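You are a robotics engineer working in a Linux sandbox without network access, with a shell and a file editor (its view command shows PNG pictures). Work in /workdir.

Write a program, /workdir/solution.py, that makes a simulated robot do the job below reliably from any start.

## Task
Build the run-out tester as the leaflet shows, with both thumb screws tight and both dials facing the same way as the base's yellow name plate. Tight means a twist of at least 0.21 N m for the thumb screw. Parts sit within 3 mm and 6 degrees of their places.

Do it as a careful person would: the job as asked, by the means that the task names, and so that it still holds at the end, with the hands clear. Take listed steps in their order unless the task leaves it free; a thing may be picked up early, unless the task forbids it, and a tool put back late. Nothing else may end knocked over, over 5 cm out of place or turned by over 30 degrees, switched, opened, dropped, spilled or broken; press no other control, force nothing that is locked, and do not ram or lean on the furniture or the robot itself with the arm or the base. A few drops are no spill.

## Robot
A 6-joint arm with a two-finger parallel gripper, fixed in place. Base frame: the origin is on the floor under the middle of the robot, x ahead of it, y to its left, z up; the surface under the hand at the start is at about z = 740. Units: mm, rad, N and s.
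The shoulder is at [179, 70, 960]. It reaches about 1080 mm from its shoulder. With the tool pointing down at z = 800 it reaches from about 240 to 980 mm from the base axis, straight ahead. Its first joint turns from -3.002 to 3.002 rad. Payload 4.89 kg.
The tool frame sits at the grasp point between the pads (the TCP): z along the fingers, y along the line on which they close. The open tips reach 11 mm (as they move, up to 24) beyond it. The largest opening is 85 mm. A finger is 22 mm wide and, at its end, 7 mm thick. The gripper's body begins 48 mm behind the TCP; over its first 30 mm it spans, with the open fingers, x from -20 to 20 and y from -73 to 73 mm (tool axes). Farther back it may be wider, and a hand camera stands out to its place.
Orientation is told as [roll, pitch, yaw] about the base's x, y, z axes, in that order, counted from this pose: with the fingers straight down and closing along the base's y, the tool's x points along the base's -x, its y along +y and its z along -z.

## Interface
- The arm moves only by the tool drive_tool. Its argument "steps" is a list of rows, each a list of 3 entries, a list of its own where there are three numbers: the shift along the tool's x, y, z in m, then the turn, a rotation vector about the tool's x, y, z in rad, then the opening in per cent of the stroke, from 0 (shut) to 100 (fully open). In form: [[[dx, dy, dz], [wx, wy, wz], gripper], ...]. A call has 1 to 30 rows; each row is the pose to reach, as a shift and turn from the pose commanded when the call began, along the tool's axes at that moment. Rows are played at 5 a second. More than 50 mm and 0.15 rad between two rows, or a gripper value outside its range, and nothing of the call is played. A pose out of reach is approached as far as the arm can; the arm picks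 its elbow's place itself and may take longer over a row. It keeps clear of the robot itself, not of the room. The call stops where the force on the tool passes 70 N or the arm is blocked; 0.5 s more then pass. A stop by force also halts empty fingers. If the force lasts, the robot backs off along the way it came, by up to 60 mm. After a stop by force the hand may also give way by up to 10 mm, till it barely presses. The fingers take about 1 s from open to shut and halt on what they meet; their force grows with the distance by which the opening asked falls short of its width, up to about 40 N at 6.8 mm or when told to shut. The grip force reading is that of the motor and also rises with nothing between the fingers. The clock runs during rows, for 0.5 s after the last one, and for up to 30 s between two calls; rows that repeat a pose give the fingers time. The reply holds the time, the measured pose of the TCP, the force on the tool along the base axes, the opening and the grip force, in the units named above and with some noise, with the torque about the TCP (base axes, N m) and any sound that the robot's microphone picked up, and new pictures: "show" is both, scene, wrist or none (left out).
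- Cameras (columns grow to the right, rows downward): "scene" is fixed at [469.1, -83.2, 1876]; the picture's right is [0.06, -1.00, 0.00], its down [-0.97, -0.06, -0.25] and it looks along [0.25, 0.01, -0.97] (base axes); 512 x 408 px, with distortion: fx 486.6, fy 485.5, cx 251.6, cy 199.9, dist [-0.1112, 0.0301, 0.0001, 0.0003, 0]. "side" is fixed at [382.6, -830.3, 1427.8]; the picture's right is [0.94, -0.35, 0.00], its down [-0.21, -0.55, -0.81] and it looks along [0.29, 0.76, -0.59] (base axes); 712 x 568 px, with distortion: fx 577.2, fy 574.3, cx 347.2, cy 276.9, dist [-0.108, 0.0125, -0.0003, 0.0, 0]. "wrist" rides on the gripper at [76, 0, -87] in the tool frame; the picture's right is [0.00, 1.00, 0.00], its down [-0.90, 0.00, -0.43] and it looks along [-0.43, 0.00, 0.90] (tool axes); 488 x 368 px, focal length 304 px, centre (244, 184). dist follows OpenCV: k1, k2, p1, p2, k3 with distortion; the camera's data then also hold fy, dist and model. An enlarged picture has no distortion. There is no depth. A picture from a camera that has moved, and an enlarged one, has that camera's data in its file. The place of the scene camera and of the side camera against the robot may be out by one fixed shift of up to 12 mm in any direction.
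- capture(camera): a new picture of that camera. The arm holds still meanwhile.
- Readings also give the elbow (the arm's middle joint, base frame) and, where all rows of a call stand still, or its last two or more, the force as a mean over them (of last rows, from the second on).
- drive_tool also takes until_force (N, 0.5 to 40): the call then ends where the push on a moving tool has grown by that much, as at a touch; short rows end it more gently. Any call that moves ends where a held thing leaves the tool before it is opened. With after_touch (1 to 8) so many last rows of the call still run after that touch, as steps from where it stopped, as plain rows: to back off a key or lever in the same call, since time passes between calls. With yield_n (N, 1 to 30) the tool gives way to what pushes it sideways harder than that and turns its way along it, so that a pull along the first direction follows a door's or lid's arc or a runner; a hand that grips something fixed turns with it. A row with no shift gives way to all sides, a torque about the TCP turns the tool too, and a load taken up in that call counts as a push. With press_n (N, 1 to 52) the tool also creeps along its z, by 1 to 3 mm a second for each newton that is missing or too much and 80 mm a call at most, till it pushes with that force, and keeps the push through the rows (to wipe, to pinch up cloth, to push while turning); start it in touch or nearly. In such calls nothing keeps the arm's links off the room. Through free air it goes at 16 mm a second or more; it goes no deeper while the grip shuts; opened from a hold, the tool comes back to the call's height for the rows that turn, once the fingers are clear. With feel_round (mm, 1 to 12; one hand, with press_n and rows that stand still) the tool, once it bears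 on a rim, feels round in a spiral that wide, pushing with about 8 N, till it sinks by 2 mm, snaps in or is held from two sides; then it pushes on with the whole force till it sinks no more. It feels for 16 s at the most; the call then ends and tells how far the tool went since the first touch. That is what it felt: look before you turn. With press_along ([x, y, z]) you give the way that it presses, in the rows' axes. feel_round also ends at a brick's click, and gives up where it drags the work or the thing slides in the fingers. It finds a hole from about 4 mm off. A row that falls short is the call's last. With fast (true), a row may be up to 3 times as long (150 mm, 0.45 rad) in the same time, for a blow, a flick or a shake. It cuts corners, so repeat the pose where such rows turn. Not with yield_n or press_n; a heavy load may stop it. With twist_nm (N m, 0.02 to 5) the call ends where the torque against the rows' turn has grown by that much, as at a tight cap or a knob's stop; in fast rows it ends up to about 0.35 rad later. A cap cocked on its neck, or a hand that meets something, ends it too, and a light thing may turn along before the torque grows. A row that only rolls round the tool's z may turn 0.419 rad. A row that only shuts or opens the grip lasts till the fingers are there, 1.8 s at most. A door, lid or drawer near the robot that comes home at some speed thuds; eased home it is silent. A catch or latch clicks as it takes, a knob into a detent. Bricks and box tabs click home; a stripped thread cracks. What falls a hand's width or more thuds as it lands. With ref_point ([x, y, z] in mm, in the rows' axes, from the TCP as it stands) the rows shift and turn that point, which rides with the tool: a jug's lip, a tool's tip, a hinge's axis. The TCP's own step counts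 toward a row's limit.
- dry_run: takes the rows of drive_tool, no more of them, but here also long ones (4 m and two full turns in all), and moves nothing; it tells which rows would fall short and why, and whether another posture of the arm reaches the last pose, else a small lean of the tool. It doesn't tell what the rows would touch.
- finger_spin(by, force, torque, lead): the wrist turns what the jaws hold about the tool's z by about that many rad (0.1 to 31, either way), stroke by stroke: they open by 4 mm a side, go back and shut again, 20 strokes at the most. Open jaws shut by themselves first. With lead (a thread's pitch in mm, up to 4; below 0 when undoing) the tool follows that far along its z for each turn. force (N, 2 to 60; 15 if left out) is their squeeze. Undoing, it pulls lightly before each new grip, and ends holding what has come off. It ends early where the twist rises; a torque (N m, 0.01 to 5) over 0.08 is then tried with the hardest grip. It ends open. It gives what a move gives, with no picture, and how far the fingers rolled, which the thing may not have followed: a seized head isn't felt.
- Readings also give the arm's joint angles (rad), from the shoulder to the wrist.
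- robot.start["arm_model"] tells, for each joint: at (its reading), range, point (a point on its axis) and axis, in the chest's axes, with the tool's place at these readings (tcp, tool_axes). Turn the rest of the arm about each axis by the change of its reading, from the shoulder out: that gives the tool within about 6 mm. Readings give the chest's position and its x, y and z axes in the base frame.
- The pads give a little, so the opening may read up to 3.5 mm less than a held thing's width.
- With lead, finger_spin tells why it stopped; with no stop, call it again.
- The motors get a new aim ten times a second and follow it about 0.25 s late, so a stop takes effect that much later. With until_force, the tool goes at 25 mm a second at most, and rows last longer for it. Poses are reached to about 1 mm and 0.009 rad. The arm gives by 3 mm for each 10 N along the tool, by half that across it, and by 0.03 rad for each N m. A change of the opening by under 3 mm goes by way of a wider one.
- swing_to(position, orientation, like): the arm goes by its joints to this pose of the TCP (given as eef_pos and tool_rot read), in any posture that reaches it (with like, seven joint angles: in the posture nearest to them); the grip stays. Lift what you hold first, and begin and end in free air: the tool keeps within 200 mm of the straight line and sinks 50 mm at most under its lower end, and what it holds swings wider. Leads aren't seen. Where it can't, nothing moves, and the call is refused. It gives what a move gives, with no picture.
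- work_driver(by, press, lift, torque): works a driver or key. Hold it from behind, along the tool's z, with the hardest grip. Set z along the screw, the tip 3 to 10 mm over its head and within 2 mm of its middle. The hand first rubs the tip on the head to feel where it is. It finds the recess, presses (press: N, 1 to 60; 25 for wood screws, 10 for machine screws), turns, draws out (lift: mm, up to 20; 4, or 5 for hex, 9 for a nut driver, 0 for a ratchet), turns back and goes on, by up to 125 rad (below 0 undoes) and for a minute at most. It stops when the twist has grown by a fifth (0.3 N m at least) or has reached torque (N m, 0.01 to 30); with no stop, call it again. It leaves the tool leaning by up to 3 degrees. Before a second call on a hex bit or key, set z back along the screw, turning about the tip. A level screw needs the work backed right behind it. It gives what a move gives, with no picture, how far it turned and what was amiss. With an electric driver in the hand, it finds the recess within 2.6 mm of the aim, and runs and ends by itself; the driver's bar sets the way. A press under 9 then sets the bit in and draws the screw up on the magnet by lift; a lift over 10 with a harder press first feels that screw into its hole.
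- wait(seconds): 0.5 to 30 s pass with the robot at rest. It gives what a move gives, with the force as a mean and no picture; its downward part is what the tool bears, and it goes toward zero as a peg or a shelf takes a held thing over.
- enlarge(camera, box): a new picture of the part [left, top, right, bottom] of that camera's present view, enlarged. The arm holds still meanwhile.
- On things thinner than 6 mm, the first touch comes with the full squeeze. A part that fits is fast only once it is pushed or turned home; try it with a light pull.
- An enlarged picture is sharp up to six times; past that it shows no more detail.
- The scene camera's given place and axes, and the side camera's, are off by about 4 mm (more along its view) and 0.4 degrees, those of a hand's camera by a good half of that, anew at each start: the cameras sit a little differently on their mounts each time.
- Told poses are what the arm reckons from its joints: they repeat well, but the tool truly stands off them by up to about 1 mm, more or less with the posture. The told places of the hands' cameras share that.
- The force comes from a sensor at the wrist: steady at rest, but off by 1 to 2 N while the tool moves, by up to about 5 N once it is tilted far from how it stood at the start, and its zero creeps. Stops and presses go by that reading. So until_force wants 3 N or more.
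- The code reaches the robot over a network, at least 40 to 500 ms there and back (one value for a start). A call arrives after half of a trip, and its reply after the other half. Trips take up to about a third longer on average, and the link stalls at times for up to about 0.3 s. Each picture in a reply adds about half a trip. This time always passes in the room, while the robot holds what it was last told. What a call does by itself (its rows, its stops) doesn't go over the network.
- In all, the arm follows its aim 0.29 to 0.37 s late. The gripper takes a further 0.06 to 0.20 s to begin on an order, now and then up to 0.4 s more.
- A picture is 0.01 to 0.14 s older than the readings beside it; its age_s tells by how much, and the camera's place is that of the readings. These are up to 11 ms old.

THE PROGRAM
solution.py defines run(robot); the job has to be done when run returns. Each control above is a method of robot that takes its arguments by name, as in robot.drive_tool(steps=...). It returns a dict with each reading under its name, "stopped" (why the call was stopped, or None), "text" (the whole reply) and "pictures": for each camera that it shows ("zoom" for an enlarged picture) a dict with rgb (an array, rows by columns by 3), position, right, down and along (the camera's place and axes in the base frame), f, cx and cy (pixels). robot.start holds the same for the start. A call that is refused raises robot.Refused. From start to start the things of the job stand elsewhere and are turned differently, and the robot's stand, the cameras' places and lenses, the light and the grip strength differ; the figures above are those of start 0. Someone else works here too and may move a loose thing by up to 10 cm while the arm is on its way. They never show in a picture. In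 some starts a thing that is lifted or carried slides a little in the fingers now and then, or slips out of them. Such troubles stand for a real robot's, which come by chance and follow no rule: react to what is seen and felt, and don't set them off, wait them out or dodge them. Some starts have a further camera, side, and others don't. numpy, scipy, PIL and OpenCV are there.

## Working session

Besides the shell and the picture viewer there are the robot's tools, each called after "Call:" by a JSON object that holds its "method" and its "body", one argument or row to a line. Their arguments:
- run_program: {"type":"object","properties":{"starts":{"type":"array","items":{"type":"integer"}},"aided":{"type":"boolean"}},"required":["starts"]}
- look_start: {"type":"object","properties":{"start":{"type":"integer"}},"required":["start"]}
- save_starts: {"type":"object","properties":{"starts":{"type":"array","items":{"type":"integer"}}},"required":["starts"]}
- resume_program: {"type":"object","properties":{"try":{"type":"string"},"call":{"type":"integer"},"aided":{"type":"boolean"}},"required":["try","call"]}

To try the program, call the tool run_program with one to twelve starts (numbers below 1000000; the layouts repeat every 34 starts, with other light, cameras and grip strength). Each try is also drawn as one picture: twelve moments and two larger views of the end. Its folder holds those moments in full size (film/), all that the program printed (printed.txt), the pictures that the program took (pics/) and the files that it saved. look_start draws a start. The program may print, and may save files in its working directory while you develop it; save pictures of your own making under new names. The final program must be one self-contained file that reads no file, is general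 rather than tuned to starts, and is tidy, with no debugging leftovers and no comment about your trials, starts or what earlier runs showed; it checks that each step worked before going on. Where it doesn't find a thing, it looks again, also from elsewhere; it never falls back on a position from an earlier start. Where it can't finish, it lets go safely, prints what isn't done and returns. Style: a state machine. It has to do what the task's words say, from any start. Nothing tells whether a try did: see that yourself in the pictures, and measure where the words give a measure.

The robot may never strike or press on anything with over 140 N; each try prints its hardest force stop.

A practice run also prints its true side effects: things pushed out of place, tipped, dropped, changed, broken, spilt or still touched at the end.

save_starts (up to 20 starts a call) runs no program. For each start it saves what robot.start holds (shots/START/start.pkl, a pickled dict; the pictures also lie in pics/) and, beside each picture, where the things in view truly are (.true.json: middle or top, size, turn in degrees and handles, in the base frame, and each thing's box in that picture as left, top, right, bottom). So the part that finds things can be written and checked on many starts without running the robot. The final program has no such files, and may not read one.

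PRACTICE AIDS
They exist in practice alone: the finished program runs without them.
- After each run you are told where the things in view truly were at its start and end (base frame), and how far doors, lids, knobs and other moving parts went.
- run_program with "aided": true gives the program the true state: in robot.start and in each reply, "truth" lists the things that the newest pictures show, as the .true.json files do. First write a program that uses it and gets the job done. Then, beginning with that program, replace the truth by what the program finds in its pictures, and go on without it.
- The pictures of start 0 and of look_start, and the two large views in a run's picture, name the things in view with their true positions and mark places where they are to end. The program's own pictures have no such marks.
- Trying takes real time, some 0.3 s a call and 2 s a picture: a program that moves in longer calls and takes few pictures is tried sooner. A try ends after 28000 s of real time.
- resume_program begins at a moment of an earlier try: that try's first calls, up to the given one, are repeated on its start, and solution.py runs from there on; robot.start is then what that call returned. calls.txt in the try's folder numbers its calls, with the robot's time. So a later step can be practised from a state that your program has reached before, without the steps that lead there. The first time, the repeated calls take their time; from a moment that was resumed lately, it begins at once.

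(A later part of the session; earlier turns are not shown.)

```bash
cd /workdir; for s in 8 0 7 3; do echo "--- $s"; awk '/== insert 7/,/== choose/' runs/018_start$s/log.txt | cut -c1-220 | head -40; done
```

```text
--- 8
== insert 7:test bar test bar  call 194 real 647
   #195 drive 4 {'until_force': 8} t457 [797.9, 9.1, 844.0] F [0.3, 0.2, -0.4] w 11.90  
   #196 drive 16 {'until_force': 8} t461 [798.0, 9.0, 820.1] F [0.7, -0.1, 2.2] w 11.90 stopped in row 16: TOUCH 
   #197 drive 7 {'press_n': 15} t463 [798.0, 9.0, 820.1] F [-3.0, 0.3, 14.0] w 11.90  
   #198 drive 3  t464 [798.0, 9.0, 820.1] F [-0.5, 0.0, 3.8] w 11.90  
   #199 drive 1  t466 [798.0, 9.0, 820.1] F [-0.6, 0.2, 1.2] w 22.40  
   #200 drive 10  t469 [798.2, 9.1, 873.8] F [0.0, 0.1, 0.5] w 22.40  
== slide_bar 7:test bar test bar  call 200 real 682
   #201 drive 9  t471 [797.1, -101.7, 849.6] F [0.4, -0.6, 0.3] w 0.00  
   #202 drive 8 {'until_force': 6} t474 [797.1, -101.6, 819.0] F [-0.2, -0.4, 1.4] w 0.00  
   #203 drive 12 {'until_force': 6} t477 [797.4, -79.9, 819.2] F [1.1, -2.5, 0.6] w 0.00  
   #204 drive 2  t478 [797.2, -84.0, 818.9] F [0.3, 0.5, 0.3] w 0.00  
   #205 drive 10  t481 [797.6, -83.5, 873.8] F [0.4, -0.9, 0.7] w 0.00  
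== check 7:test bar test bar  call 205 real 696
   #206 drive 9  t484 [795.2, -15.1, 937.9] F [-1.1, 1.7, 0.9] w 85.30  
   photo p052 #207 f 425
   #208 drive 12  t487 [790.6, 82.5, 927.8] F [1.5, -0.5, 0.7] w 85.30  
   photo p053 #209 f 526
   fit check test bar score 0.50 n 727 moved [ 0.21 -0.02 -0.14] rot [0.01 0.   0.03] at [797.86  18.93 799.36]
   fit check test bar score 0.50 n 727 moved [ 0.2  -0.01 -4.04] rot [-0.01  0.    0.03] at [797.85  18.95 799.46]
   fit check test bar score 0.50 n 727 moved [ 0.2  -0.01 -7.98] rot [-0.01  0.    0.02] at [797.85  18.95 799.52]
   fit check test bar score 0.49 n 726 moved [  0.19  -0.   -12.88] rot [-0.02  0.    0.02] at [797.84  18.96 799.62]
== choose 7:test bar test bar  call 209 real 703
--- 0
== insert 7:test bar test bar  call 198 real 732
   #199 drive 4 {'until_force': 8} t537 [748.4, 43.8, 843.8] F [0.1, 0.0, -1.5] w 12.10  
   #200 drive 16 {'until_force': 8} t541 [748.0, 43.7, 820.3] F [-0.4, 0.0, -0.5] w 12.10 stopped in row 16: TOUCH 
   #201 drive 7 {'press_n': 15} t543 [748.0, 43.7, 820.3] F [-4.3, 0.3, 12.2] w 12.10  
   #202 drive 3  t545 [748.0, 43.7, 820.3] F [-1.9, 0.2, 4.1] w 12.10  
   #203 drive 1  t547 [748.0, 43.7, 820.3] F [-0.2, 0.3, -0.2] w 22.20  
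   #204 drive 10  t550 [748.9, 43.7, 872.2] F [0.2, -0.1, -0.6] w 22.20  
== slide_bar 7:test bar test bar  call 204 real 764
   #205 drive 9  t553 [747.9, -105.7, 849.1] F [-0.1, 0.4, -0.3] w 0.00  
   #206 drive 8 {'until_force': 6} t555 [747.6, -105.8, 819.0] F [0.1, 0.3, -0.4] w 0.00  
   #207 drive 13 {'until_force': 6} t558 [747.5, -84.1, 819.2] F [0.3, -0.2, -0.5] w 0.00  
   #208 drive 3  t560 [747.6, -88.2, 819.0] F [0.3, 0.1, -0.4] w 0.00  
   #209 drive 10  t563 [747.5, -88.3, 873.9] F [-0.3, -0.2, -0.7] w 0.00  
== check 7:test bar test bar  call 209 real 779
   #210 drive 9  t566 [748.3, -13.8, 945.0] F [0.8, -0.1, -1.9] w 84.60  
   photo p056 #211 f 426
   #212 drive 12  t570 [740.7, 86.2, 928.9] F [-0.1, 0.0, -0.1] w 84.60  
   photo p057 #213 f 523
   fit check test bar score 0.52 n 723 moved [ 0.24 -0.16 -1.21] rot [-0.06  0.   -0.2 ] at [748.12  14.73 798.3 ]
   fit check test bar score 0.51 n 723 moved [ 0.23 -0.05 -4.98] rot [-0.05  0.   -0.19] at [748.11  14.84 798.52]
   fit check test bar score 0.51 n 723 moved [ 0.22  0.   -8.83] rot [-0.05  0.   -0.19] at [748.09  14.89 798.67]
   fit check test bar score 0.51 n 723 moved [  0.2    0.05 -13.67] rot [-0.04 -0.   -0.2 ] at [748.08  14.93 798.84]
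== choose 7:test bar test bar  call 213 real 786
--- 7
== insert 7:test bar test bar  call 218 real 727
   #219 drive 4 {'until_force': 8} t508 [690.2, 1.2, 838.4] F [-0.5, 0.2, -1.2] w 11.70  
   #220 drive 16 {'until_force': 8} t511 [690.4, 1.4, 814.3] F [-0.7, -0.3, 0.7] w 11.70 stopped in row 16: TOUCH 
   #221 drive 7 {'press_n': 15} t513 [690.4, 1.4, 814.3] F [-4.4, 0.4, 14.1] w 11.70  
   #222 drive 3  t515 [690.4, 1.4, 814.3] F [-1.1, 0.0, 2.8] w 11.70  
   #223 drive 1  t516 [690.4, 1.4, 814.3] F [-0.5, 0.0, 0.3] w 22.10  
   #224 drive 10  t519 [690.1, 1.4, 868.2] F [-0.8, 0.0, -0.3] w 22.10  
== slide_bar 7:test bar test bar  call 224 real 756
   #225 drive 9  t522 [689.0, -113.5, 848.1] F [-1.0, 0.0, 0.5] w 0.00  
   #226 drive 7 {'until_force': 6} t524 [689.2, -113.5, 818.5] F [-0.6, -0.2, -0.2] w 0.00  
   #227 drive 12 {'until_force': 6} t527 [689.7, -91.4, 818.8] F [-0.8, -1.3, -0.3] w 0.00  
   #228 drive 2  t528 [690.1, -95.3, 818.8] F [-0.9, -0.3, -0.5] w 0.00  
   #229 drive 10  t531 [689.9, -95.5, 874.1] F [-0.7, -0.4, -0.7] w 0.00  
== check 7:test bar test bar  call 229 real 771
   #230 drive 10  t534 [677.2, -22.5, 945.6] F [-1.0, 0.1, 0.4] w 85.30  
   photo p065 #231 f 443
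   #232 drive 12  t538 [670.9, 74.8, 932.6] F [-0.6, -0.7, -0.7] w 85.30  
   photo p066 #233 f 495
   fit check test bar score 0.53 n 724 moved [-0.42  0.25 -0.23] rot [-0.02  0.   -0.26] at [690.15   7.55 799.27]
   fit check test bar score 0.53 n 724 moved [-0.43  0.25 -4.18] rot [-0.03  0.   -0.26] at [690.15   7.56 799.32]
   fit check test bar score 0.53 n 724 moved [-0.43  0.26 -8.12] rot [-0.03  0.   -0.26] at [690.14   7.56 799.38]
   fit check test bar score 0.32 n 744 moved [-0.49  0.08 -0.47] rot [-0.07  0.   -0.54] at [690.09   7.38 812.03]
== choose 7:test bar test bar  call 233 real 777
--- 3
== insert 7:test bar test bar  call 180 real 626
   #181 drive 4 {'until_force': 8} t460 [695.4, 53.0, 843.9] F [0.0, 0.1, -0.9] w 12.20  
   #182 drive 16 {'until_force': 8} t464 [695.8, 52.4, 819.9] F [0.8, 0.3, 0.3] w 12.20 stopped in row 16: TOUCH 
   #183 drive 7 {'press_n': 15} t466 [695.8, 52.4, 819.8] F [-3.2, 0.8, 13.4] w 12.20  
   #184 drive 3  t468 [695.8, 52.4, 819.8] F [-0.6, 0.1, 5.4] w 12.20  
   #185 drive 1  t471 [695.8, 52.4, 819.8] F [0.5, 0.2, 0.8] w 22.40  
   #186 drive 10  t474 [695.5, 52.8, 872.5] F [-0.3, 0.4, 0.6] w 22.40  
== slide_bar 7:test bar test bar  call 186 real 665
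   #187 drive 9  t476 [696.5, -62.4, 848.7] F [-0.1, 0.3, 0.1] w 0.00  
   #188 drive 7 {'until_force': 6} t479 [696.4, -62.2, 818.7] F [-0.6, 0.1, 0.5] w 0.00  
   #189 drive 12 {'until_force': 6} t482 [696.3, -41.0, 818.8] F [0.3, -0.4, 0.3] w 0.00  
   #190 drive 2  t484 [696.4, -44.3, 818.9] F [0.3, 0.2, 0.2] w 0.00  
   #191 drive 10  t487 [696.3, -44.8, 873.9] F [0.0, 0.1, -0.1] w 0.00  
== check 7:test bar test bar  call 191 real 681
   #192 drive 9  t490 [696.3, 25.8, 943.1] F [-0.2, 0.5, -0.3] w 85.10  
   photo p047 #193 f 427
   #194 drive 12  t494 [690.0, 126.0, 929.7] F [-0.1, 0.2, 0.2] w 85.10  
   photo p048 #195 f 521
   fit check test bar score 0.51 n 725 moved [ 0.08 -0.02 -0.67] rot [-0.29 -0.    0.07] at [695.48  58.21 798.83]
   fit check test bar score 0.51 n 725 moved [ 0.07 -0.01 -4.56] rot [-0.29 -0.    0.07] at [695.47  58.22 798.94]
   fit check test bar score 0.51 n 725 moved [ 0.06  0.02 -8.49] rot [-0.3  -0.    0.07] at [695.46  58.24 799.01]
   fit check test bar score 0.51 n 725 moved [  0.06   0.02 -13.4 ] rot [-0.31 -0.    0.07] at [695.46  58.25 799.1 ]
== choose 7:test bar test bar  call 195 real 688
```

```bash
cd /workdir; python3 dev/brief.py 018_start14 | cut -c1-420 | tail -28
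```

```text
look 9:pillar pillar #215 r712 f0.71 l0.55 l0.55 cost0.21 t15 p0.75(0.0,0.1) c0.57 hand0.65(-0.1,0.1,0.2;1.0) a0.53(0.1,0.0) INS z840.1 F(-0.7,-0.2,-1.0) z829.5 F(-0.4,-0.2,-0.5) z829.4 F(-0.4,-0.1,15.3) chk0.65 z798.4
look 10:bridge bridge #235 r762 f0.70 l0.71 l0.71 cost0.14 t0 p0.68(0.2,-0.1) c0.64 hand0.52(0.8,0.1,2.7;0.4) a0.60(0.1,0.3) INS z868.8 F(0.3,-0.1,-2.4) z857.3 F(-0.1,-0.2,-1.5) z857.2 F(-3.0,0.7,11.2) chk0.59 z833.8
look 11:collar collar #254 r856 f0.87 l0.83 l0.78 cost2.50 t0 p0.79(0.1,0.4) c0.66 hand0.73(-0.2,0.1,0.0;-0.4) a0.58(0.7,0.4) INS z871.9 F(0.2,-0.6,0.0) z863.8 F(0.1,-0.3,0.5) z863.8 F(-4.2,0.3,15.1) chk0.75 z842.5
look 12:collar collar #273 r911 f0.85 l0.65 l0.70 cost2.50 t0 p0.79(-0.0,0.2) c0.60 hand0.76(0.0,0.1,0.0;-1.0) a0.69(-1.0,-0.1) INS z872.3 F(0.0,-0.8,-0.4) z863.8 F(0.5,-0.6,0.6) z863.7 F(-2.8,0.2,13.3) chk0.75 z841.7
look 13:thumb screw thumb screw #292 r967 f0.72 l0.66 l0.66 cost2.65 t39 p0.67(-0.2,-0.3) {stopped in row 9: the held thing left the tool; the commanded pose is now the measured one} !!it slipped out
survey 13:thumb screw  #301 r987 SEA
look 13:thumb screw thumb screw #321 r1038 f0.62 l0.59 l0.59 cost3.08 t31 p0.68(-0.1,-0.6) c0.00 hand0.63(-0.1,-0.0,0.9;-0.3) a0.70(-0.8,-0.4) INS z966.7 F(-2.1,0.2,-2.4) z954.8 F(-2.0,0.0,-1.5) z896.3 F(-2.0,0.0,-1.0) z874.9 F(-2.5,0.0,-0.7) z874.6 F(-2.2,0.4,16.3) chk0.45 z817.2 TIG t0.59 {['fingers rolled: 18.326', 'strokes: 7']} {['fingers rolled: 15.708', 'strokes: 6']} {the twist at the wrist rose to the torque
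look 14:thumb screw thumb screw #351 r1573 f0.75 l0.61 l0.61 two0.59
nudge 14:thumb screw thumb screw #355 r1588 !!it has to be pushed clear
look 14:thumb screw thumb screw #360 r1644 f0.72 l0.11 l0.62 two0.53 cost10.37 t20 ASIDE p0.63(0.3,0.3) {stopped in row 10: the held thing left the tool; the commanded pose is now the measured one} !!it slipped out
survey 14:thumb screw  #370 r1672 SEA
look 14:thumb screw thumb screw #390 r1715 f0.71 l0.63 l0.63 cost7.05 t36 p0.67(0.0,0.1) !!the fingers met something
look 14:thumb screw thumb screw #399 r1746 f0.69 l0.59 l0.59 cost5.66 t10 ASIDE p0.63(0.2,0.1) !!the fingers met something
look 14:thumb screw thumb screw #406 r1763 f0.72 l0.61 l0.61 cost6.05 t10 ASIDE p0.58(0.2,0.1) !!the fingers met something
look 14:thumb screw thumb screw #413 r1781 f0.72 l0.62 l0.62 cost7.69 t12 ASIDE p0.57(0.1,0.2) !!the fingers met something
look 14:thumb screw thumb screw #420 r1798 f0.74 l0.63 l0.63 cost8.55 t10 ASIDE p0.65(-0.1,-0.1) !!the fingers met something
look 14:thumb screw thumb screw #427 r1817 f0.70 l0.61 l0.61 cost8.64 t10 ASIDE p0.63(0.2,-0.2) !!the fingers met something
look 14:thumb screw thumb screw #434 r1837 f0.74 l0.64 l0.64 cost9.04 t10 ASIDE p0.58(0.2,-0.1) !!the fingers met something
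look 14:thumb screw thumb screw #441 r1857 f0.73 l0.62 l0.62 cost10.74 t12 ASIDE p0.56(-0.2,-0.1) !!the fingers met something
look 14:thumb screw thumb screw #448 r1875 f0.74 l0.62 l0.62 cost11.61 t10 ASIDE p0.65(-0.1,0.6) !!the fingers met something
look 14:thumb screw thumb screw #455 r1896 f0.73 l0.62 l0.62 cost12.13 t10 ASIDE p0.62(-0.4,0.4) !!the fingers met something
look 14:thumb screw thumb screw #462 r1919 f0.72 l0.62 l0.62 cost12.15 t10 ASIDE p0.63(0.1,0.1) !!the fingers met something
look 14:thumb screw thumb screw #469 r1937 f0.75 l0.64 l0.64 cost13.69 t12 ASIDE p0.58(0.0,0.1) !!the fingers met something
look 14:thumb screw thumb screw #476 r1958 f0.73 l0.62 l0.61 cost14.60 t10 ASIDE p0.64(0.3,-0.1) !!the fingers met something
look 14:thumb screw thumb screw #483 r1980 f0.71 l0.62 l0.62 cost15.09 t10 ASIDE p0.60(0.1,0.6) !!the fingers met something
look 14:thumb screw thumb screw #490 r2003 f0.73 l0.62 l0.62 cost15.30 t10 ASIDE p0.63(0.1,0.2) !!the fingers met something
give_u 14:thumb screw thumb screw #497 r2023
finish 14:thumb screw thumb screw #497 r2023
```

```bash
cd /workdir; grep -n "fit \(carry\|aim\) tester base" runs/018_start8/log.txt | cut -c1-200 | head -30; python3 dev/brief.py 018_start8 | cut -c1-420
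```

```text
42:   fit carry tester base score 0.60 n 432 moved [-0.52  0.25  0.  ] rot [-0.    0.   -0.06] at [797.22  14.67 753.5 ]
47:   fit aim tester base score 0.70 n 121 moved [ 0.32 -0.02 -0.  ] rot [-0.    0.   -0.02] at [797.54  14.65 753.5 ]
82:   fit carry tester base score 0.61 n 536 moved [ 0.32 -0.22  0.  ] rot [-0.    0.    0.06] at [797.86  14.43 753.5 ]
87:   fit aim tester base score 0.73 n 147 moved [-0.37  0.15 -0.  ] rot [-0.    0.   -0.01] at [797.5   14.58 753.5 ]
126:   fit carry tester base score 0.62 n 446 moved [ 0.51 -0.13  0.  ] rot [ 0.   -0.    0.02] at [798.01  14.45 753.5 ]
131:   fit aim tester base score 0.65 n 51 moved [ 0.19 -0.14  0.  ] rot [ 0.    0.   -0.01] at [798.2   14.31 753.5 ]
200:   fit carry tester base score 0.58 n 440 moved [-0.38  0.37 -0.  ] rot [0.   0.   0.17] at [797.81  14.68 753.5 ]
205:   fit aim tester base score 0.58 n 117 moved [ 0.19 -0.27  0.  ] rot [-0.    0.   -0.03] at [798.    14.41 753.5 ]
240:   fit carry tester base score 0.60 n 466 moved [-0.34 -0.    0.  ] rot [ 0.   -0.   -0.06] at [797.66  14.41 753.5 ]
245:   fit aim tester base score 0.69 n 243 moved [ 0.09  0.03 -0.  ] rot [-0.    0.    0.02] at [797.75  14.43 753.5 ]
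280:   fit carry tester base score 0.59 n 330 moved [-0.28 -0.18  0.  ] rot [ 0.   -0.    0.05] at [797.47  14.25 753.5 ]
285:   fit aim tester base score 0.71 n 188 moved [0.45 0.19 0.  ] rot [-0.   -0.   -0.04] at [797.92  14.44 753.5 ]
320:   fit carry tester base score 0.59 n 332 moved [-0.18 -0.01 -0.  ] rot [-0.    0.   -0.13] at [797.73  14.43 753.5 ]
325:   fit aim tester base score 0.45 n 116 moved [-0.07  0.11 -0.  ] rot [-0.    0.   -0.04] at [797.66  14.54 753.5 ]
367:   fit carry tester base score 0.45 n 162 moved [ 0.12  4.38 -0.  ] rot [ 0.   -0.   -0.08] at [797.78  18.92 753.5 ]
372:   fit aim tester base score 0.38 n 177 moved [-0.13  0.04 -0.  ] rot [ 0.   -0.   -0.05] at [797.65  18.96 753.5 ]
416:   fit carry tester base score 0.57 n 212 moved [-0.23 -4.2   0.  ] rot [ 0.   -0.    0.25] at [797.42  14.76 753.5 ]
421:   fit aim tester base score 0.52 n 96 moved [ 0.3  -0.34  0.  ] rot [ 0.    0.   -0.04] at [797.72  14.42 753.5 ]
456:   fit carry tester base score 0.56 n 248 moved [ 0.56 -0.17  0.  ] rot [ 0.   -0.   -0.03] at [798.28  14.25 753.5 ]
461:   fit aim tester base score 0.47 n 101 moved [-0.27  0.35 -0.  ] rot [ 0.  0. -0.] at [798.01  14.6  753.5 ]
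500:   fit carry tester base score 0.48 n 111 moved [-0.12  0.    0.  ] rot [ 0.   -0.   -0.03] at [797.89  14.6  753.5 ]
505:   fit aim tester base score 0.50 n 102 moved [ 0.15 -0.    0.  ] rot [ 0.   -0.    0.01] at [798.04  14.6  753.5 ]
542:   fit carry tester base score 0.61 n 94 moved [-1.1   0.07  0.  ] rot [ 0.  -0.  -0.2] at [796.94  14.67 753.5 ]
584:   fit carry tester base score 0.57 n 96 moved [ 0.48 -0.14  0.  ] rot [-0. -0. -0.] at [798.52  14.46 753.5 ]
626:   fit carry tester base score 0.00 n 0 moved [0. 0. 0.] rot [0. 0. 0.] at [798.04  14.6  753.5 ]
678:   fit carry tester base score 0.00 n 0 moved [0. 0. 0.] rot [0. 0. 0.] at [798.04  14.6  753.5 ]
729:   fit carry tester base score 0.52 n 343 moved [-0.09 -0.12  0.  ] rot [ 0.   -0.    0.07] at [797.95  14.48 753.5 ]
787:   fit carry tester base score 0.61 n 263 moved [-0.74  0.21  0.  ] rot [-0.   -0.    0.03] at [797.21  14.69 753.5 ]
826:   fit carry tester base score 0.59 n 154 moved [ 0.49 -0.48  0.  ] rot [-0.   -0.   -0.19] at [797.7   14.21 753.5 ]
895:   fit carry tester base score 0.62 n 139 moved [-0.6   0.65 -0.  ] rot [0.   0.   0.28] at [797.1   14.86 753.5 ]
##### 018_start8
survey 0:dowel  #0 r0 c0.59 SEA
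look 0:dowel dowel #29 r184 f0.74 l0.70 l0.69 cost3.02 t23 p0.69(0.1,0.2) c0.60 hand0.70(0.1,0.1,0.2;0.1) a0.70(0.3,-0.0) INS z816.7 F(-1.0,0.5,1.5) z797.9 F(-0.5,0.0,1.8) z797.7 F(-2.6,0.3,13.6) chk0.72 z769.4
look 1:dowel dowel #49 r253 f0.73 l0.70 l0.70 cost2.60 t23 p0.73(-0.0,0.2) c0.61 hand0.62(-0.1,-0.0,-0.1;0.0) a0.73(-0.4,0.1) INS z816.5 F(-2.0,0.9,0.6) z797.7 F(-1.2,0.7,1.5) z797.5 F(-4.3,0.3,14.5) chk0.65 z769.3
look 2:dowel dowel #68 r317 f0.73 l0.75 l0.75 cost1.65 t0 p0.78(-0.1,-0.1) c0.62 hand0.71(0.1,-0.0,-0.3;0.1) a0.65(0.2,-0.1) INS z815.8 F(0.4,0.4,0.7) z796.3 F(1.3,0.4,1.9) z796.1 F(-3.0,1.0,15.4) chk0.70 z770.0
look 3:dowel dowel #87 r364 f0.76 l0.74 l0.74 two0.68 cost17.14 t15 ASIDE p0.80(-0.4,0.2) hand0.61(-0.0,0.3,0.1;0.1) PUT
look 3:dowel dowel #104 r402 f0.67 l0.66 l0.66 cost9.16 t60 p0.64(0.2,0.1) c0.58 hand0.66(-0.0,0.3,0.0;-0.1) a0.58(0.2,-0.3) INS z815.1 F(-0.7,0.9,1.0) z796.3 F(-1.2,0.7,2.1) z795.8 F(-3.7,2.1,15.7) chk0.64 z768.9
look 4:vee block vee block #123 r448 f0.64 l0.75 l0.75 cost0.02 t0 p0.72(-0.2,0.0) c0.60 hand0.70(-0.2,0.1,0.3;0.3) a0.69(0.1,0.0) INS z826.2 F(-0.3,-0.3,-2.1) z802.7 F(0.4,0.5,-0.7) z802.7 F(-4.2,0.6,12.7) chk0.67 z783.8
look 5:vee block vee block #142 r503 f0.63 l0.67 l0.68 cost0.01 t0 p0.75(-0.3,0.1) c0.59 hand0.68(-0.5,0.1,0.3;0.3) a0.71(0.5,0.2) INS z825.2 F(-0.7,0.9,-2.8) z802.1 F(0.3,0.5,-1.6) z802.0 F(-4.4,0.9,12.3) chk0.63 z783.9
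look 6:end stop end stop #161 r562 f0.84 l0.85 l0.85 cost0.10 t0 p0.77(0.1,0.1) c0.59 hand0.67(0.2,0.1,0.0;0.1) a0.45(-0.1,0.1) INS z836.3 F(0.4,0.5,-0.1) z817.8 F(0.8,0.4,1.0) z817.7 F(-2.3,-0.3,15.0) chk0.79 z782.4
look 7:test bar test bar #180 r605 f0.84 l0.73 l0.73 two0.65 cost3.53 t0 p0.67(-0.0,-0.0) c0.45 hand0.68(0.2,-0.0,0.7;-1.6) a0.38(-0.1,0.0) INS z844.0 F(0.3,0.2,-0.4) z820.1 F(0.7,-0.1,2.2) z820.1 F(-3.0,0.3,14.0) SLI chk0.50 z799.5
look 8:pillar pillar #209 r703 f0.78 l0.63 l0.63 cost0.03 t0 p0.64(0.3,-0.2) c0.57 hand0.62(0.0,0.1,0.4;0.7) a0.52(0.3,-0.3) INS z840.8 F(0.6,1.1,0.0) z829.8 F(0.5,0.6,2.0) z829.6 F(-2.3,0.0,14.2) chk0.60 z799.0
look 9:pillar pillar #228 r757 f0.80 l0.73 l0.73 cost0.00 t0 p0.66(-0.1,0.0) c0.56 hand0.69(-0.2,0.1,0.2;0.5) a0.47(-0.3,0.3) INS z842.0 F(0.0,0.0,0.2) z830.3 F(1.0,-0.4,1.1) z830.3 F(-2.9,1.7,14.7) chk0.68 z798.5
look 10:bridge bridge #247 r803 f0.73 l0.72 l0.72 cost1.01 t0 p0.67(-0.1,-0.2) c0.48 hand0.58(0.2,0.0,0.2;-0.3) a0.50(0.1,-0.0) INS z865.2 F(-0.1,-0.1,-2.0) z853.9 F(0.4,-0.2,-1.0) z853.9 F(-2.3,0.8,12.5) chk0.60 z833.1
look 11:collar collar #266 r891 f0.84 l0.68 l0.68 cost2.67 t0 p0.77(-0.2,0.1) c0.61 hand0.81(0.0,0.1,0.2;-0.3) a0.55(-0.6,0.6) INS z871.9 F(-0.2,-0.2,0.5) z863.8 F(0.5,0.4,1.1) z863.5 F(-3.5,0.3,15.6) chk0.77 z841.6
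look 12:collar collar #285 r942 f0.85 l0.70 l0.71 cost2.56 t0 p0.73(-0.2,0.1) c0.57 hand0.79(-0.2,0.1,-0.0;-0.6) a0.72(0.5,-1.1) INS z871.6 F(0.4,0.3,0.6) z863.9 F(0.2,0.0,1.1) z863.5 F(-3.4,1.9,16.1) chk0.75 z842.0
look 13:thumb screw thumb screw #304 r998 f0.60 l0.39 l0.48 two0.54 cost4.59 t26 p0.48(-0.0,0.3) c0.00 hand0.59(-0.2,-0.2,0.3;-0.4) a0.63(-0.4,0.0) INS z965.4 F(-2.9,2.7,1.3) z953.7 F(-2.5,2.8,1.6) z895.3 F(-2.9,2.8,1.4) z873.5 F(-2.4,3.3,2.8) z873.4 F(-2.2,2.8,14.2) chk0.54 z817.3 TIG t0.53 {['fingers rolled: 18.326', 'strokes: 7']} {['fingers rolled: 15.708', 'strokes: 6']} {the twist at the wrist rose to the torqu
look 14:thumb screw thumb screw #334 r1526 f0.72 l0.61 l0.61 cost1.82 t46 p0.62(-0.2,0.3) c0.00 hand0.66(-0.3,-0.0,0.7;-0.8) a0.61(-0.1,0.1) INS z974.4 F(-0.9,1.1,0.3) z962.6 F(-1.0,1.1,0.7) z903.2 F(-0.6,0.8,0.1) z882.1 F(-0.6,1.2,0.7) z882.0 F(-2.2,1.2,15.6) chk0.60 z817.0 TIG t0.51 {['fingers rolled: 18.326', 'strokes: 7']} {['fingers rolled: 15.708', 'strokes: 6']} {the twist at the wrist rose to the torque asked
look 15:orange pin orange pin #363 r2170 f0.75 l0.76 l0.76 cost0.63 t0 p0.71(0.4,-0.0) c0.52 hand0.68(0.2,-0.1,0.2;0.9) a0.69(0.7,0.5) INS z904.9 F(0.1,0.3,-0.2) z866.6 F(0.4,0.3,0.4) z866.4 F(-3.1,0.8,16.1) chk0.82 z834.3
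look 16:bush bush #382 r2238 f0.82 l0.77 l0.76 cost3.95 t0 p0.74(0.0,-0.1) !!the fingers met something
look 16:bush bush #390 r2259 f0.77 l0.66 l0.66 cost4.58 t0 p0.73(-0.1,0.1) c0.61 hand0.67(0.1,0.0,-0.3;0.3) a0.73(0.6,-0.6) INS z880.3 F(0.2,-0.9,0.3) z865.3 F(-0.1,0.2,0.4) z865.2 F(-4.5,0.5,15.2) chk0.75 z838.4
look 17:bush bush #411 r2335 f0.86 l0.81 l0.83 cost3.76 t0 p0.66(0.4,-0.2) c0.59 hand0.71(0.2,0.1,-0.3;0.1) a0.69(-0.5,0.4) INS z880.3 F(0.6,-0.2,0.2) z864.7 F(-0.1,0.0,0.8) z864.7 F(-3.7,0.3,14.3) chk0.72 z837.7
look 18:dial dial #430 r2404 f0.70 l0.60 l0.60 cost5.99 t23 ASIDE p0.66(0.3,-0.1) hand0.67(-0.2,0.2,0.1;0.3) PUT
look 18:dial dial #445 r2440 f0.80 l0.80 l0.80 cost3.18 t60 p0.65(-0.0,-0.3) c0.62 hand0.70(0.3,0.1,0.4;0.3) a0.63(0.8,-0.1) INS z935.2 F(-1.2,1.1,-0.2) z923.0 F(-1.8,1.5,-0.7) z888.3 F(-1.2,0.3,1.1) z888.2 F(-3.7,1.2,13.9) chk0.64 z856.7
look 19:dial dial #468 r2535 f0.73 l0.63 l0.64 two0.62
nudge 19:dial dial #472 r2568 !!it has to be pushed clear
look 19:dial dial #478 r2626 f0.72 l0.30 l0.63 cost5.78 t15 ASIDE p0.65(0.5,-0.0) hand0.63(-0.1,0.1,0.1;0.3) PUT
look 19:dial dial #493 r2662 f0.80 l0.77 l0.77 cost3.28 t60 p0.64(-0.1,-0.2) c0.63 hand0.71(0.1,0.0,0.3;0.3) a0.64(0.4,-0.5) INS z934.9 F(-1.2,1.2,-0.6) z923.5 F(-1.8,1.1,-0.4) z888.2 F(-0.6,0.9,0.3) z888.1 F(-2.6,1.2,13.9) chk0.64 z857.1
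inspec 19:dial dial #516 r2767 chk0.63 z857.1
finish 18:dial dial #520 r2773
```

```bash
cd /workdir; awk '/== look 14:thumb screw thumb screw  call 360/,/call 413/' runs/018_start14/log.txt | grep -v "fit nb\|fit account" | cut -c1-260
```

```text
== look 14:thumb screw thumb screw  call 360 real 1644
   #361 drive 10  t1044 [770.6, -349.0, 876.0] F [0.4, -0.2, -2.0] w 85.20  
   photo p086 #362 f 608
   find thumb screw 0.72 [ 815.17 -336.6   750.18] z [-0.28 -0.96  0.1 ] next []
   fit look thumb screw score 0.11 n 391 moved [ 3.76 -0.83 -0.  ] rot [-0.   -0.   -0.89] at [ 799.91 -333.05  750.18]
   fit look thumb screw score 0.62 n 394 moved [ 0.   -0.01  0.  ] rot [-0.  0. -0.] at [ 815.17 -336.6   750.18]
   #363 drive 16  t1050 [751.4, -312.0, 860.1] F [-0.5, -0.4, -1.5] w 85.20  
   photo p087 #364 f 548
   likeliest 0.53 [ 814.99 -336.5   750.17] z [-0.27 -0.96  0.1 ]
== plan 14:thumb screw thumb screw  call 364 real 1655
   move cost 10.37 w 8.00 open 14.00 take 4.61 tilt 20 G [  0.99   0.    -0.13 -21.4    0.    81.84] aside
== pick 14:thumb screw thumb screw  call 364 real 1658
   #365 drive 8  t1058 [800.9, -356.9, 827.9] F [0.0, 0.2, -0.8] w 14.50  
   photo p088 #366 f 446
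   fit pick thumb screw score 0.63 n 322 moved [0.3  0.27 0.03] rot [-0.    0.   -0.04] at [ 815.29 -336.22  750.2 ]
   #367 drive 1  t1060 [802.0, -356.5, 808.3] F [-0.2, -0.4, -0.4] w 14.50  
   #368 drive 10 {'until_force': 6} t1062 [802.0, -356.5, 772.5] F [-0.4, -1.1, -0.3] w 14.50  
   #369 drive 1  t1064 [801.9, -356.5, 772.4] F [-1.2, -0.9, -0.7] w 7.50  
   #370 drive 10  t1067 [801.8, -356.2, 837.0] F [-0.7, -0.6, -1.6] w 0.00 stopped in row 10: the held thing left the tool; the commanded pose is now the measured one 
!! setback it slipped out
== survey 14:thumb screw None  call 370 real 1672
   #371 drive 22  t1072 [200.4, -380.4, 1090.3] F [0.5, -0.6, -1.2] w 85.20  
   map p089
   stock rack 0.60 [849 310 754]; dial 0.65 [ 791 -458  749]; dial 0.59 [ 625 -200  749]; rack 0.31 [ 885 -354  766]; cradle 0.70 [849  14 749]; screw 0.64 [ 818 -298  750]; pin 0.64 [759 135 768]; bush 0.73 [ 572 -247  750]; bush 0.66 [ 760 -512  750] 
== search 14:thumb screw None  call 390 real 1715
== choose 14:thumb screw None  call 390 real 1715
== look 14:thumb screw thumb screw  call 390 real 1715
   #391 drive 23  t1104 [803.4, -297.9, 894.7] F [-0.7, -1.1, -1.1] w 85.20  
   #392 drive 4  t1106 [827.4, -267.6, 876.2] F [-0.5, -0.4, -0.4] w 85.20  
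   photo p090 #393 f 493
   find thumb screw 0.71 [ 819.41 -298.13  750.18] z [-0.13 -0.99  0.1 ] next []
   fit look thumb screw score 0.63 n 391 moved [ 0.92 -0.13  0.  ] rot [-0.    0.   -0.34] at [ 819.41 -298.13  750.18]
   fit look thumb screw score 0.63 n 391 moved [-0.   -0.02  0.  ] rot [-0.    0.    0.01] at [ 819.41 -298.14  750.18]
== plan 14:thumb screw thumb screw  call 393 real 1734
   move cost 7.05 w 29.60 open 45.60 take 2.23 tilt 36 G [  0.79   0.    -0.61 -20.53   0.   113.69] 
== pick 14:thumb screw thumb screw  call 393 real 1735
   #394 drive 23  t1113 [800.3, -322.2, 865.5] F [0.5, -0.4, -2.2] w 45.20  
   #395 drive 10  t1116 [805.0, -351.0, 830.1] F [0.5, 0.0, -1.1] w 45.20  
   photo p091 #396 f 536
   fit pick thumb screw score 0.67 n 316 moved [ 0.01  0.15 -0.  ] rot [-0.    0.    0.23] at [ 819.42 -297.99  750.17]
   #397 drive 1  t1118 [805.9, -351.3, 810.5] F [0.9, -0.5, -1.4] w 45.20  
   #398 drive 10 {'until_force': 6} t1119 [805.9, -352.1, 806.4] F [0.7, -0.3, -0.5] w 45.20 stopped in row 4: TOUCH 
   #399 drive 10  t1122 [805.4, -351.8, 861.3] F [0.3, -0.2, -1.9] w 45.20  
!! setback the fingers met something
== look 14:thumb screw thumb screw  call 399 real 1746
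   #400 drive 9  t1125 [810.5, -327.1, 875.4] F [0.9, -0.8, -1.5] w 85.20  
   photo p092 #401 f 493
   find thumb screw 0.69 [ 819.27 -298.02  750.18] z [-0.13 -0.99  0.1 ] next []
   fit look thumb screw score 0.59 n 391 moved [-0.15 -0.04  0.  ] rot [-0.    0.   -0.25] at [ 819.27 -298.03  750.17]
   fit look thumb screw score 0.59 n 391 moved [-0. -0.  0.] rot [-0.  0.  0.] at [ 819.27 -298.02  750.18]
== plan 14:thumb screw thumb screw  call 401 real 1750
   move cost 5.66 w 29.60 open 45.60 take 1.41 tilt 10 G [  0.99   0.    -0.13 -18.9    0.   101.94] aside
== pick 14:thumb screw thumb screw  call 401 real 1753
   #402 drive 9  t1132 [810.0, -340.4, 828.8] F [0.1, -0.8, -0.6] w 45.20  
   photo p093 #403 f 476
   fit pick thumb screw score 0.63 n 393 moved [0.24 0.13 0.02] rot [-0.    0.    0.16] at [ 819.5  -297.89  750.2 ]
   #404 drive 1  t1133 [810.8, -340.9, 809.2] F [0.5, -1.1, 0.7] w 45.50  
   #405 drive 10 {'until_force': 6} t1134 [810.7, -340.9, 809.1] F [0.6, -0.7, 0.2] w 45.20 stopped in row 3: TOUCH 
   #406 drive 10  t1137 [810.5, -340.8, 863.9] F [0.5, -0.4, -1.4] w 45.20  
!! setback the fingers met something
== look 14:thumb screw thumb screw  call 406 real 1763
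   #407 drive 11  t1141 [801.2, -322.5, 876.1] F [0.9, -0.5, -2.0] w 85.20  
   photo p094 #408 f 521
   find thumb screw 0.72 [ 819.32 -298.25  750.18] z [-0.13 -0.99  0.1 ] next []
   fit look thumb screw score 0.61 n 391 moved [-0.19 -0.35  0.  ] rot [-0.    0.   -0.09] at [ 819.32 -298.24  750.2 ]
   fit look thumb screw score 0.61 n 391 moved [-0. -0.  0.] rot [ 0. -0.  0.] at [ 819.32 -298.25  750.18]
== plan 14:thumb screw thumb screw  call 408 real 1768
   move cost 6.05 w 8.00 open 18.00 take 1.30 tilt 10 G [  0.99   0.    -0.13 -18.42   0.    81.45] aside
== pick 14:thumb screw thumb screw  call 408 real 1771
   #409 drive 11  t1149 [813.2, -320.5, 826.2] F [-0.4, -0.4, -0.7] w 18.00  
   photo p095 #410 f 447
   fit pick thumb screw score 0.58 n 325 moved [0.16 0.08 0.01] rot [-0.    0.    0.11] at [ 819.48 -298.17  750.19]
   #411 drive 1  t1150 [813.3, -320.5, 812.4] F [-2.1, 1.1, 11.5] w 18.00  
   #412 drive 10 {'until_force': 6} t1151 [813.2, -320.5, 812.5] F [-1.6, 0.5, 1.1] w 17.50 stopped in row 3: TOUCH 
   #413 drive 10  t1154 [813.6, -320.9, 866.7] F [0.6, -0.9, -1.9] w 18.00  
!! setback the fingers met something
== look 14:thumb screw thumb screw  call 413 real 1781
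```

```bash
cd /workdir/dev; cat show.py | head -40; python3 show.py 018_start14 89 84 86 90 91 93 && echo ok; grep "stock" ../runs/018_start14/log.txt | cut -c1-700
```

```text
"""show.py run tag... : saved views with the last fit drawn on them"""
from util import *
SH={s.name:s for s in [*STOCK,LEAFLET]}
def view(run,tag):
    d=pickle.load(open(f'/workdir/runs/{run}/views/{tag}.pkl','rb')); rgb=cv2.imread(f'/workdir/runs/{run}/views/{tag}.png')[...,::-1].copy()
    v=View(rgb,d['T'],d['f'],d['centre'])
    if d.get('scene'):
        v.rgb=rgb.astype(np.float32)
        if d['error'] is not None: v.T=d['error']@v.T
    else: v.screens=[(hand_shape(round(d['width']+1.5*(d['opening']<d['width']-3))),d['tool'])]
    v.d=d; v.things=[Thing(SH[n],T,b) for n,T,b,_ in d.get('things',[])]; v.part=next((t for t,x in zip(v.things,d.get('things',[])) if x[3]),None)
    return v
def drawn(run,tag,plain=False):
    v=view(run,tag); im=np.clip(v.rgb,0,255).astype(np.uint8); best={}
    im=(255*(im/255.)**0.75).astype(np.uint8)
    for name,T,score,views,who in pickle.load(open(f'/workdir/runs/{run}/fits.pkl','rb')):
        for t,VT in views:
            if t==tag and (name not in best or score>best[name][0] or who not in('check','leaning')): best[name]=(score,T,VT)
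    for name,(score,T,VT) in ({} if plain else best).items():
        w=View(v.rgb,VT,v.f,v.centre,[(s,inv(v.T@inv(VT))@P) for s,P in v.screens] if gap(VT,v.T)[0]>50 else v.screens)
        p=Probe(w,SH[name],T,1)
        for (a,b),k in zip(p.uv,p.support(T)): cv2.circle(im,(int(a*8-4),int(b*8-4)),8,(0,255,0) if k>.4 else (255,0,255),-1,cv2.LINE_AA,3)
    cv2.putText(im,run[4:]+' '+tag+' '+' '.join('%.2f'%b[0] for b in best.values()),(3,14),0,.5,(255,255,0),1)
    return im
def world(run,tag,step=1):
    v=view(run,tag); im=(255*(np.clip(v.rgb,0,255)/255.)**0.7).astype(np.uint8)
    for t in v.things:
        T=v.d['tool']@v.d['in_hand'] if t is v.part and v.d['in_hand'] is not None else t.T
        p,_=v.outline(t.shape,T)
        for a,b in v.project(p[::step])[0]: cv2.circle(im,(int(a*8-4),int(b*8-4)),6,(255,0,0) if t is v.part else (0,255,0),-1,cv2.LINE_AA,3)
    cv2.putText(im,run[4:]+' '+tag,(3,14),0,.5,(255,255,0),1)
    return im
if __name__=='__main__':
    ims=[]
    for a in sys.argv[1:]:
        if '_start' in a: run=a
        elif a.endswith('w'): ims.append(world(run,'p%03d'%int(a[:-1]),2))
        else: ims.append(drawn(run,'p%03d'%int(a.strip('p')),a.endswith('p')))
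    sheet(ims,'/tmp/a.png',1480)
ok
   stock bridge 0.64 [929 -17 746]; rack 0.60 [849 310 754]; dial 0.64 [ 791 -458  749]; dial 0.60 [ 625 -200  749]; rack 0.43 [ 861 -336  766]; cradle 0.72 [849  14 749]; block 0.72 [682 365 757]; block 0.63 [681 261 757]; screw 0.57 [ 813 -350  750]; screw 0.56 [ 708 -211  750]; collar 0.74 [ 607 -407  746]; collar 0.72 [ 575 -338  746]; pin 0.66 [759 135 768]; stop 0.71 [928 250 769]; bush 0.72 [ 572 -247  750]; bush 0.67 [ 760 -512  750]; bar 0.62 [926 -86 758]; pillar 0.63 [ 990 -314  776]; pillar 0.59 [ 857 -478  777]; dowel 0.46 [619 248 756]; dowel 0.45 [928 315 756]; dowel 0.45 [816 132 756]; dowel 0.44 [809 440 756] 
   stock rack 0.61 [849 310 754]; rack 0.51 [ 860 -336  766]; dial 0.65 [ 791 -458  749]; dial 0.59 [ 625 -200  749]; cradle 0.70 [849  14 749]; screw 0.56 [ 813 -350  750]; screw 0.54 [ 738 -193  750]; pin 0.65 [759 135 768]; bush 0.73 [ 572 -247  750]; bush 0.66 [ 760 -512  750] 
   stock rack 0.60 [849 310 754]; dial 0.65 [ 791 -458  749]; dial 0.59 [ 625 -200  749]; rack 0.31 [ 885 -354  766]; cradle 0.70 [849  14 749]; screw 0.64 [ 818 -298  750]; pin 0.64 [759 135 768]; bush 0.73 [ 572 -247  750]; bush 0.66 [ 760 -512  750] 
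```

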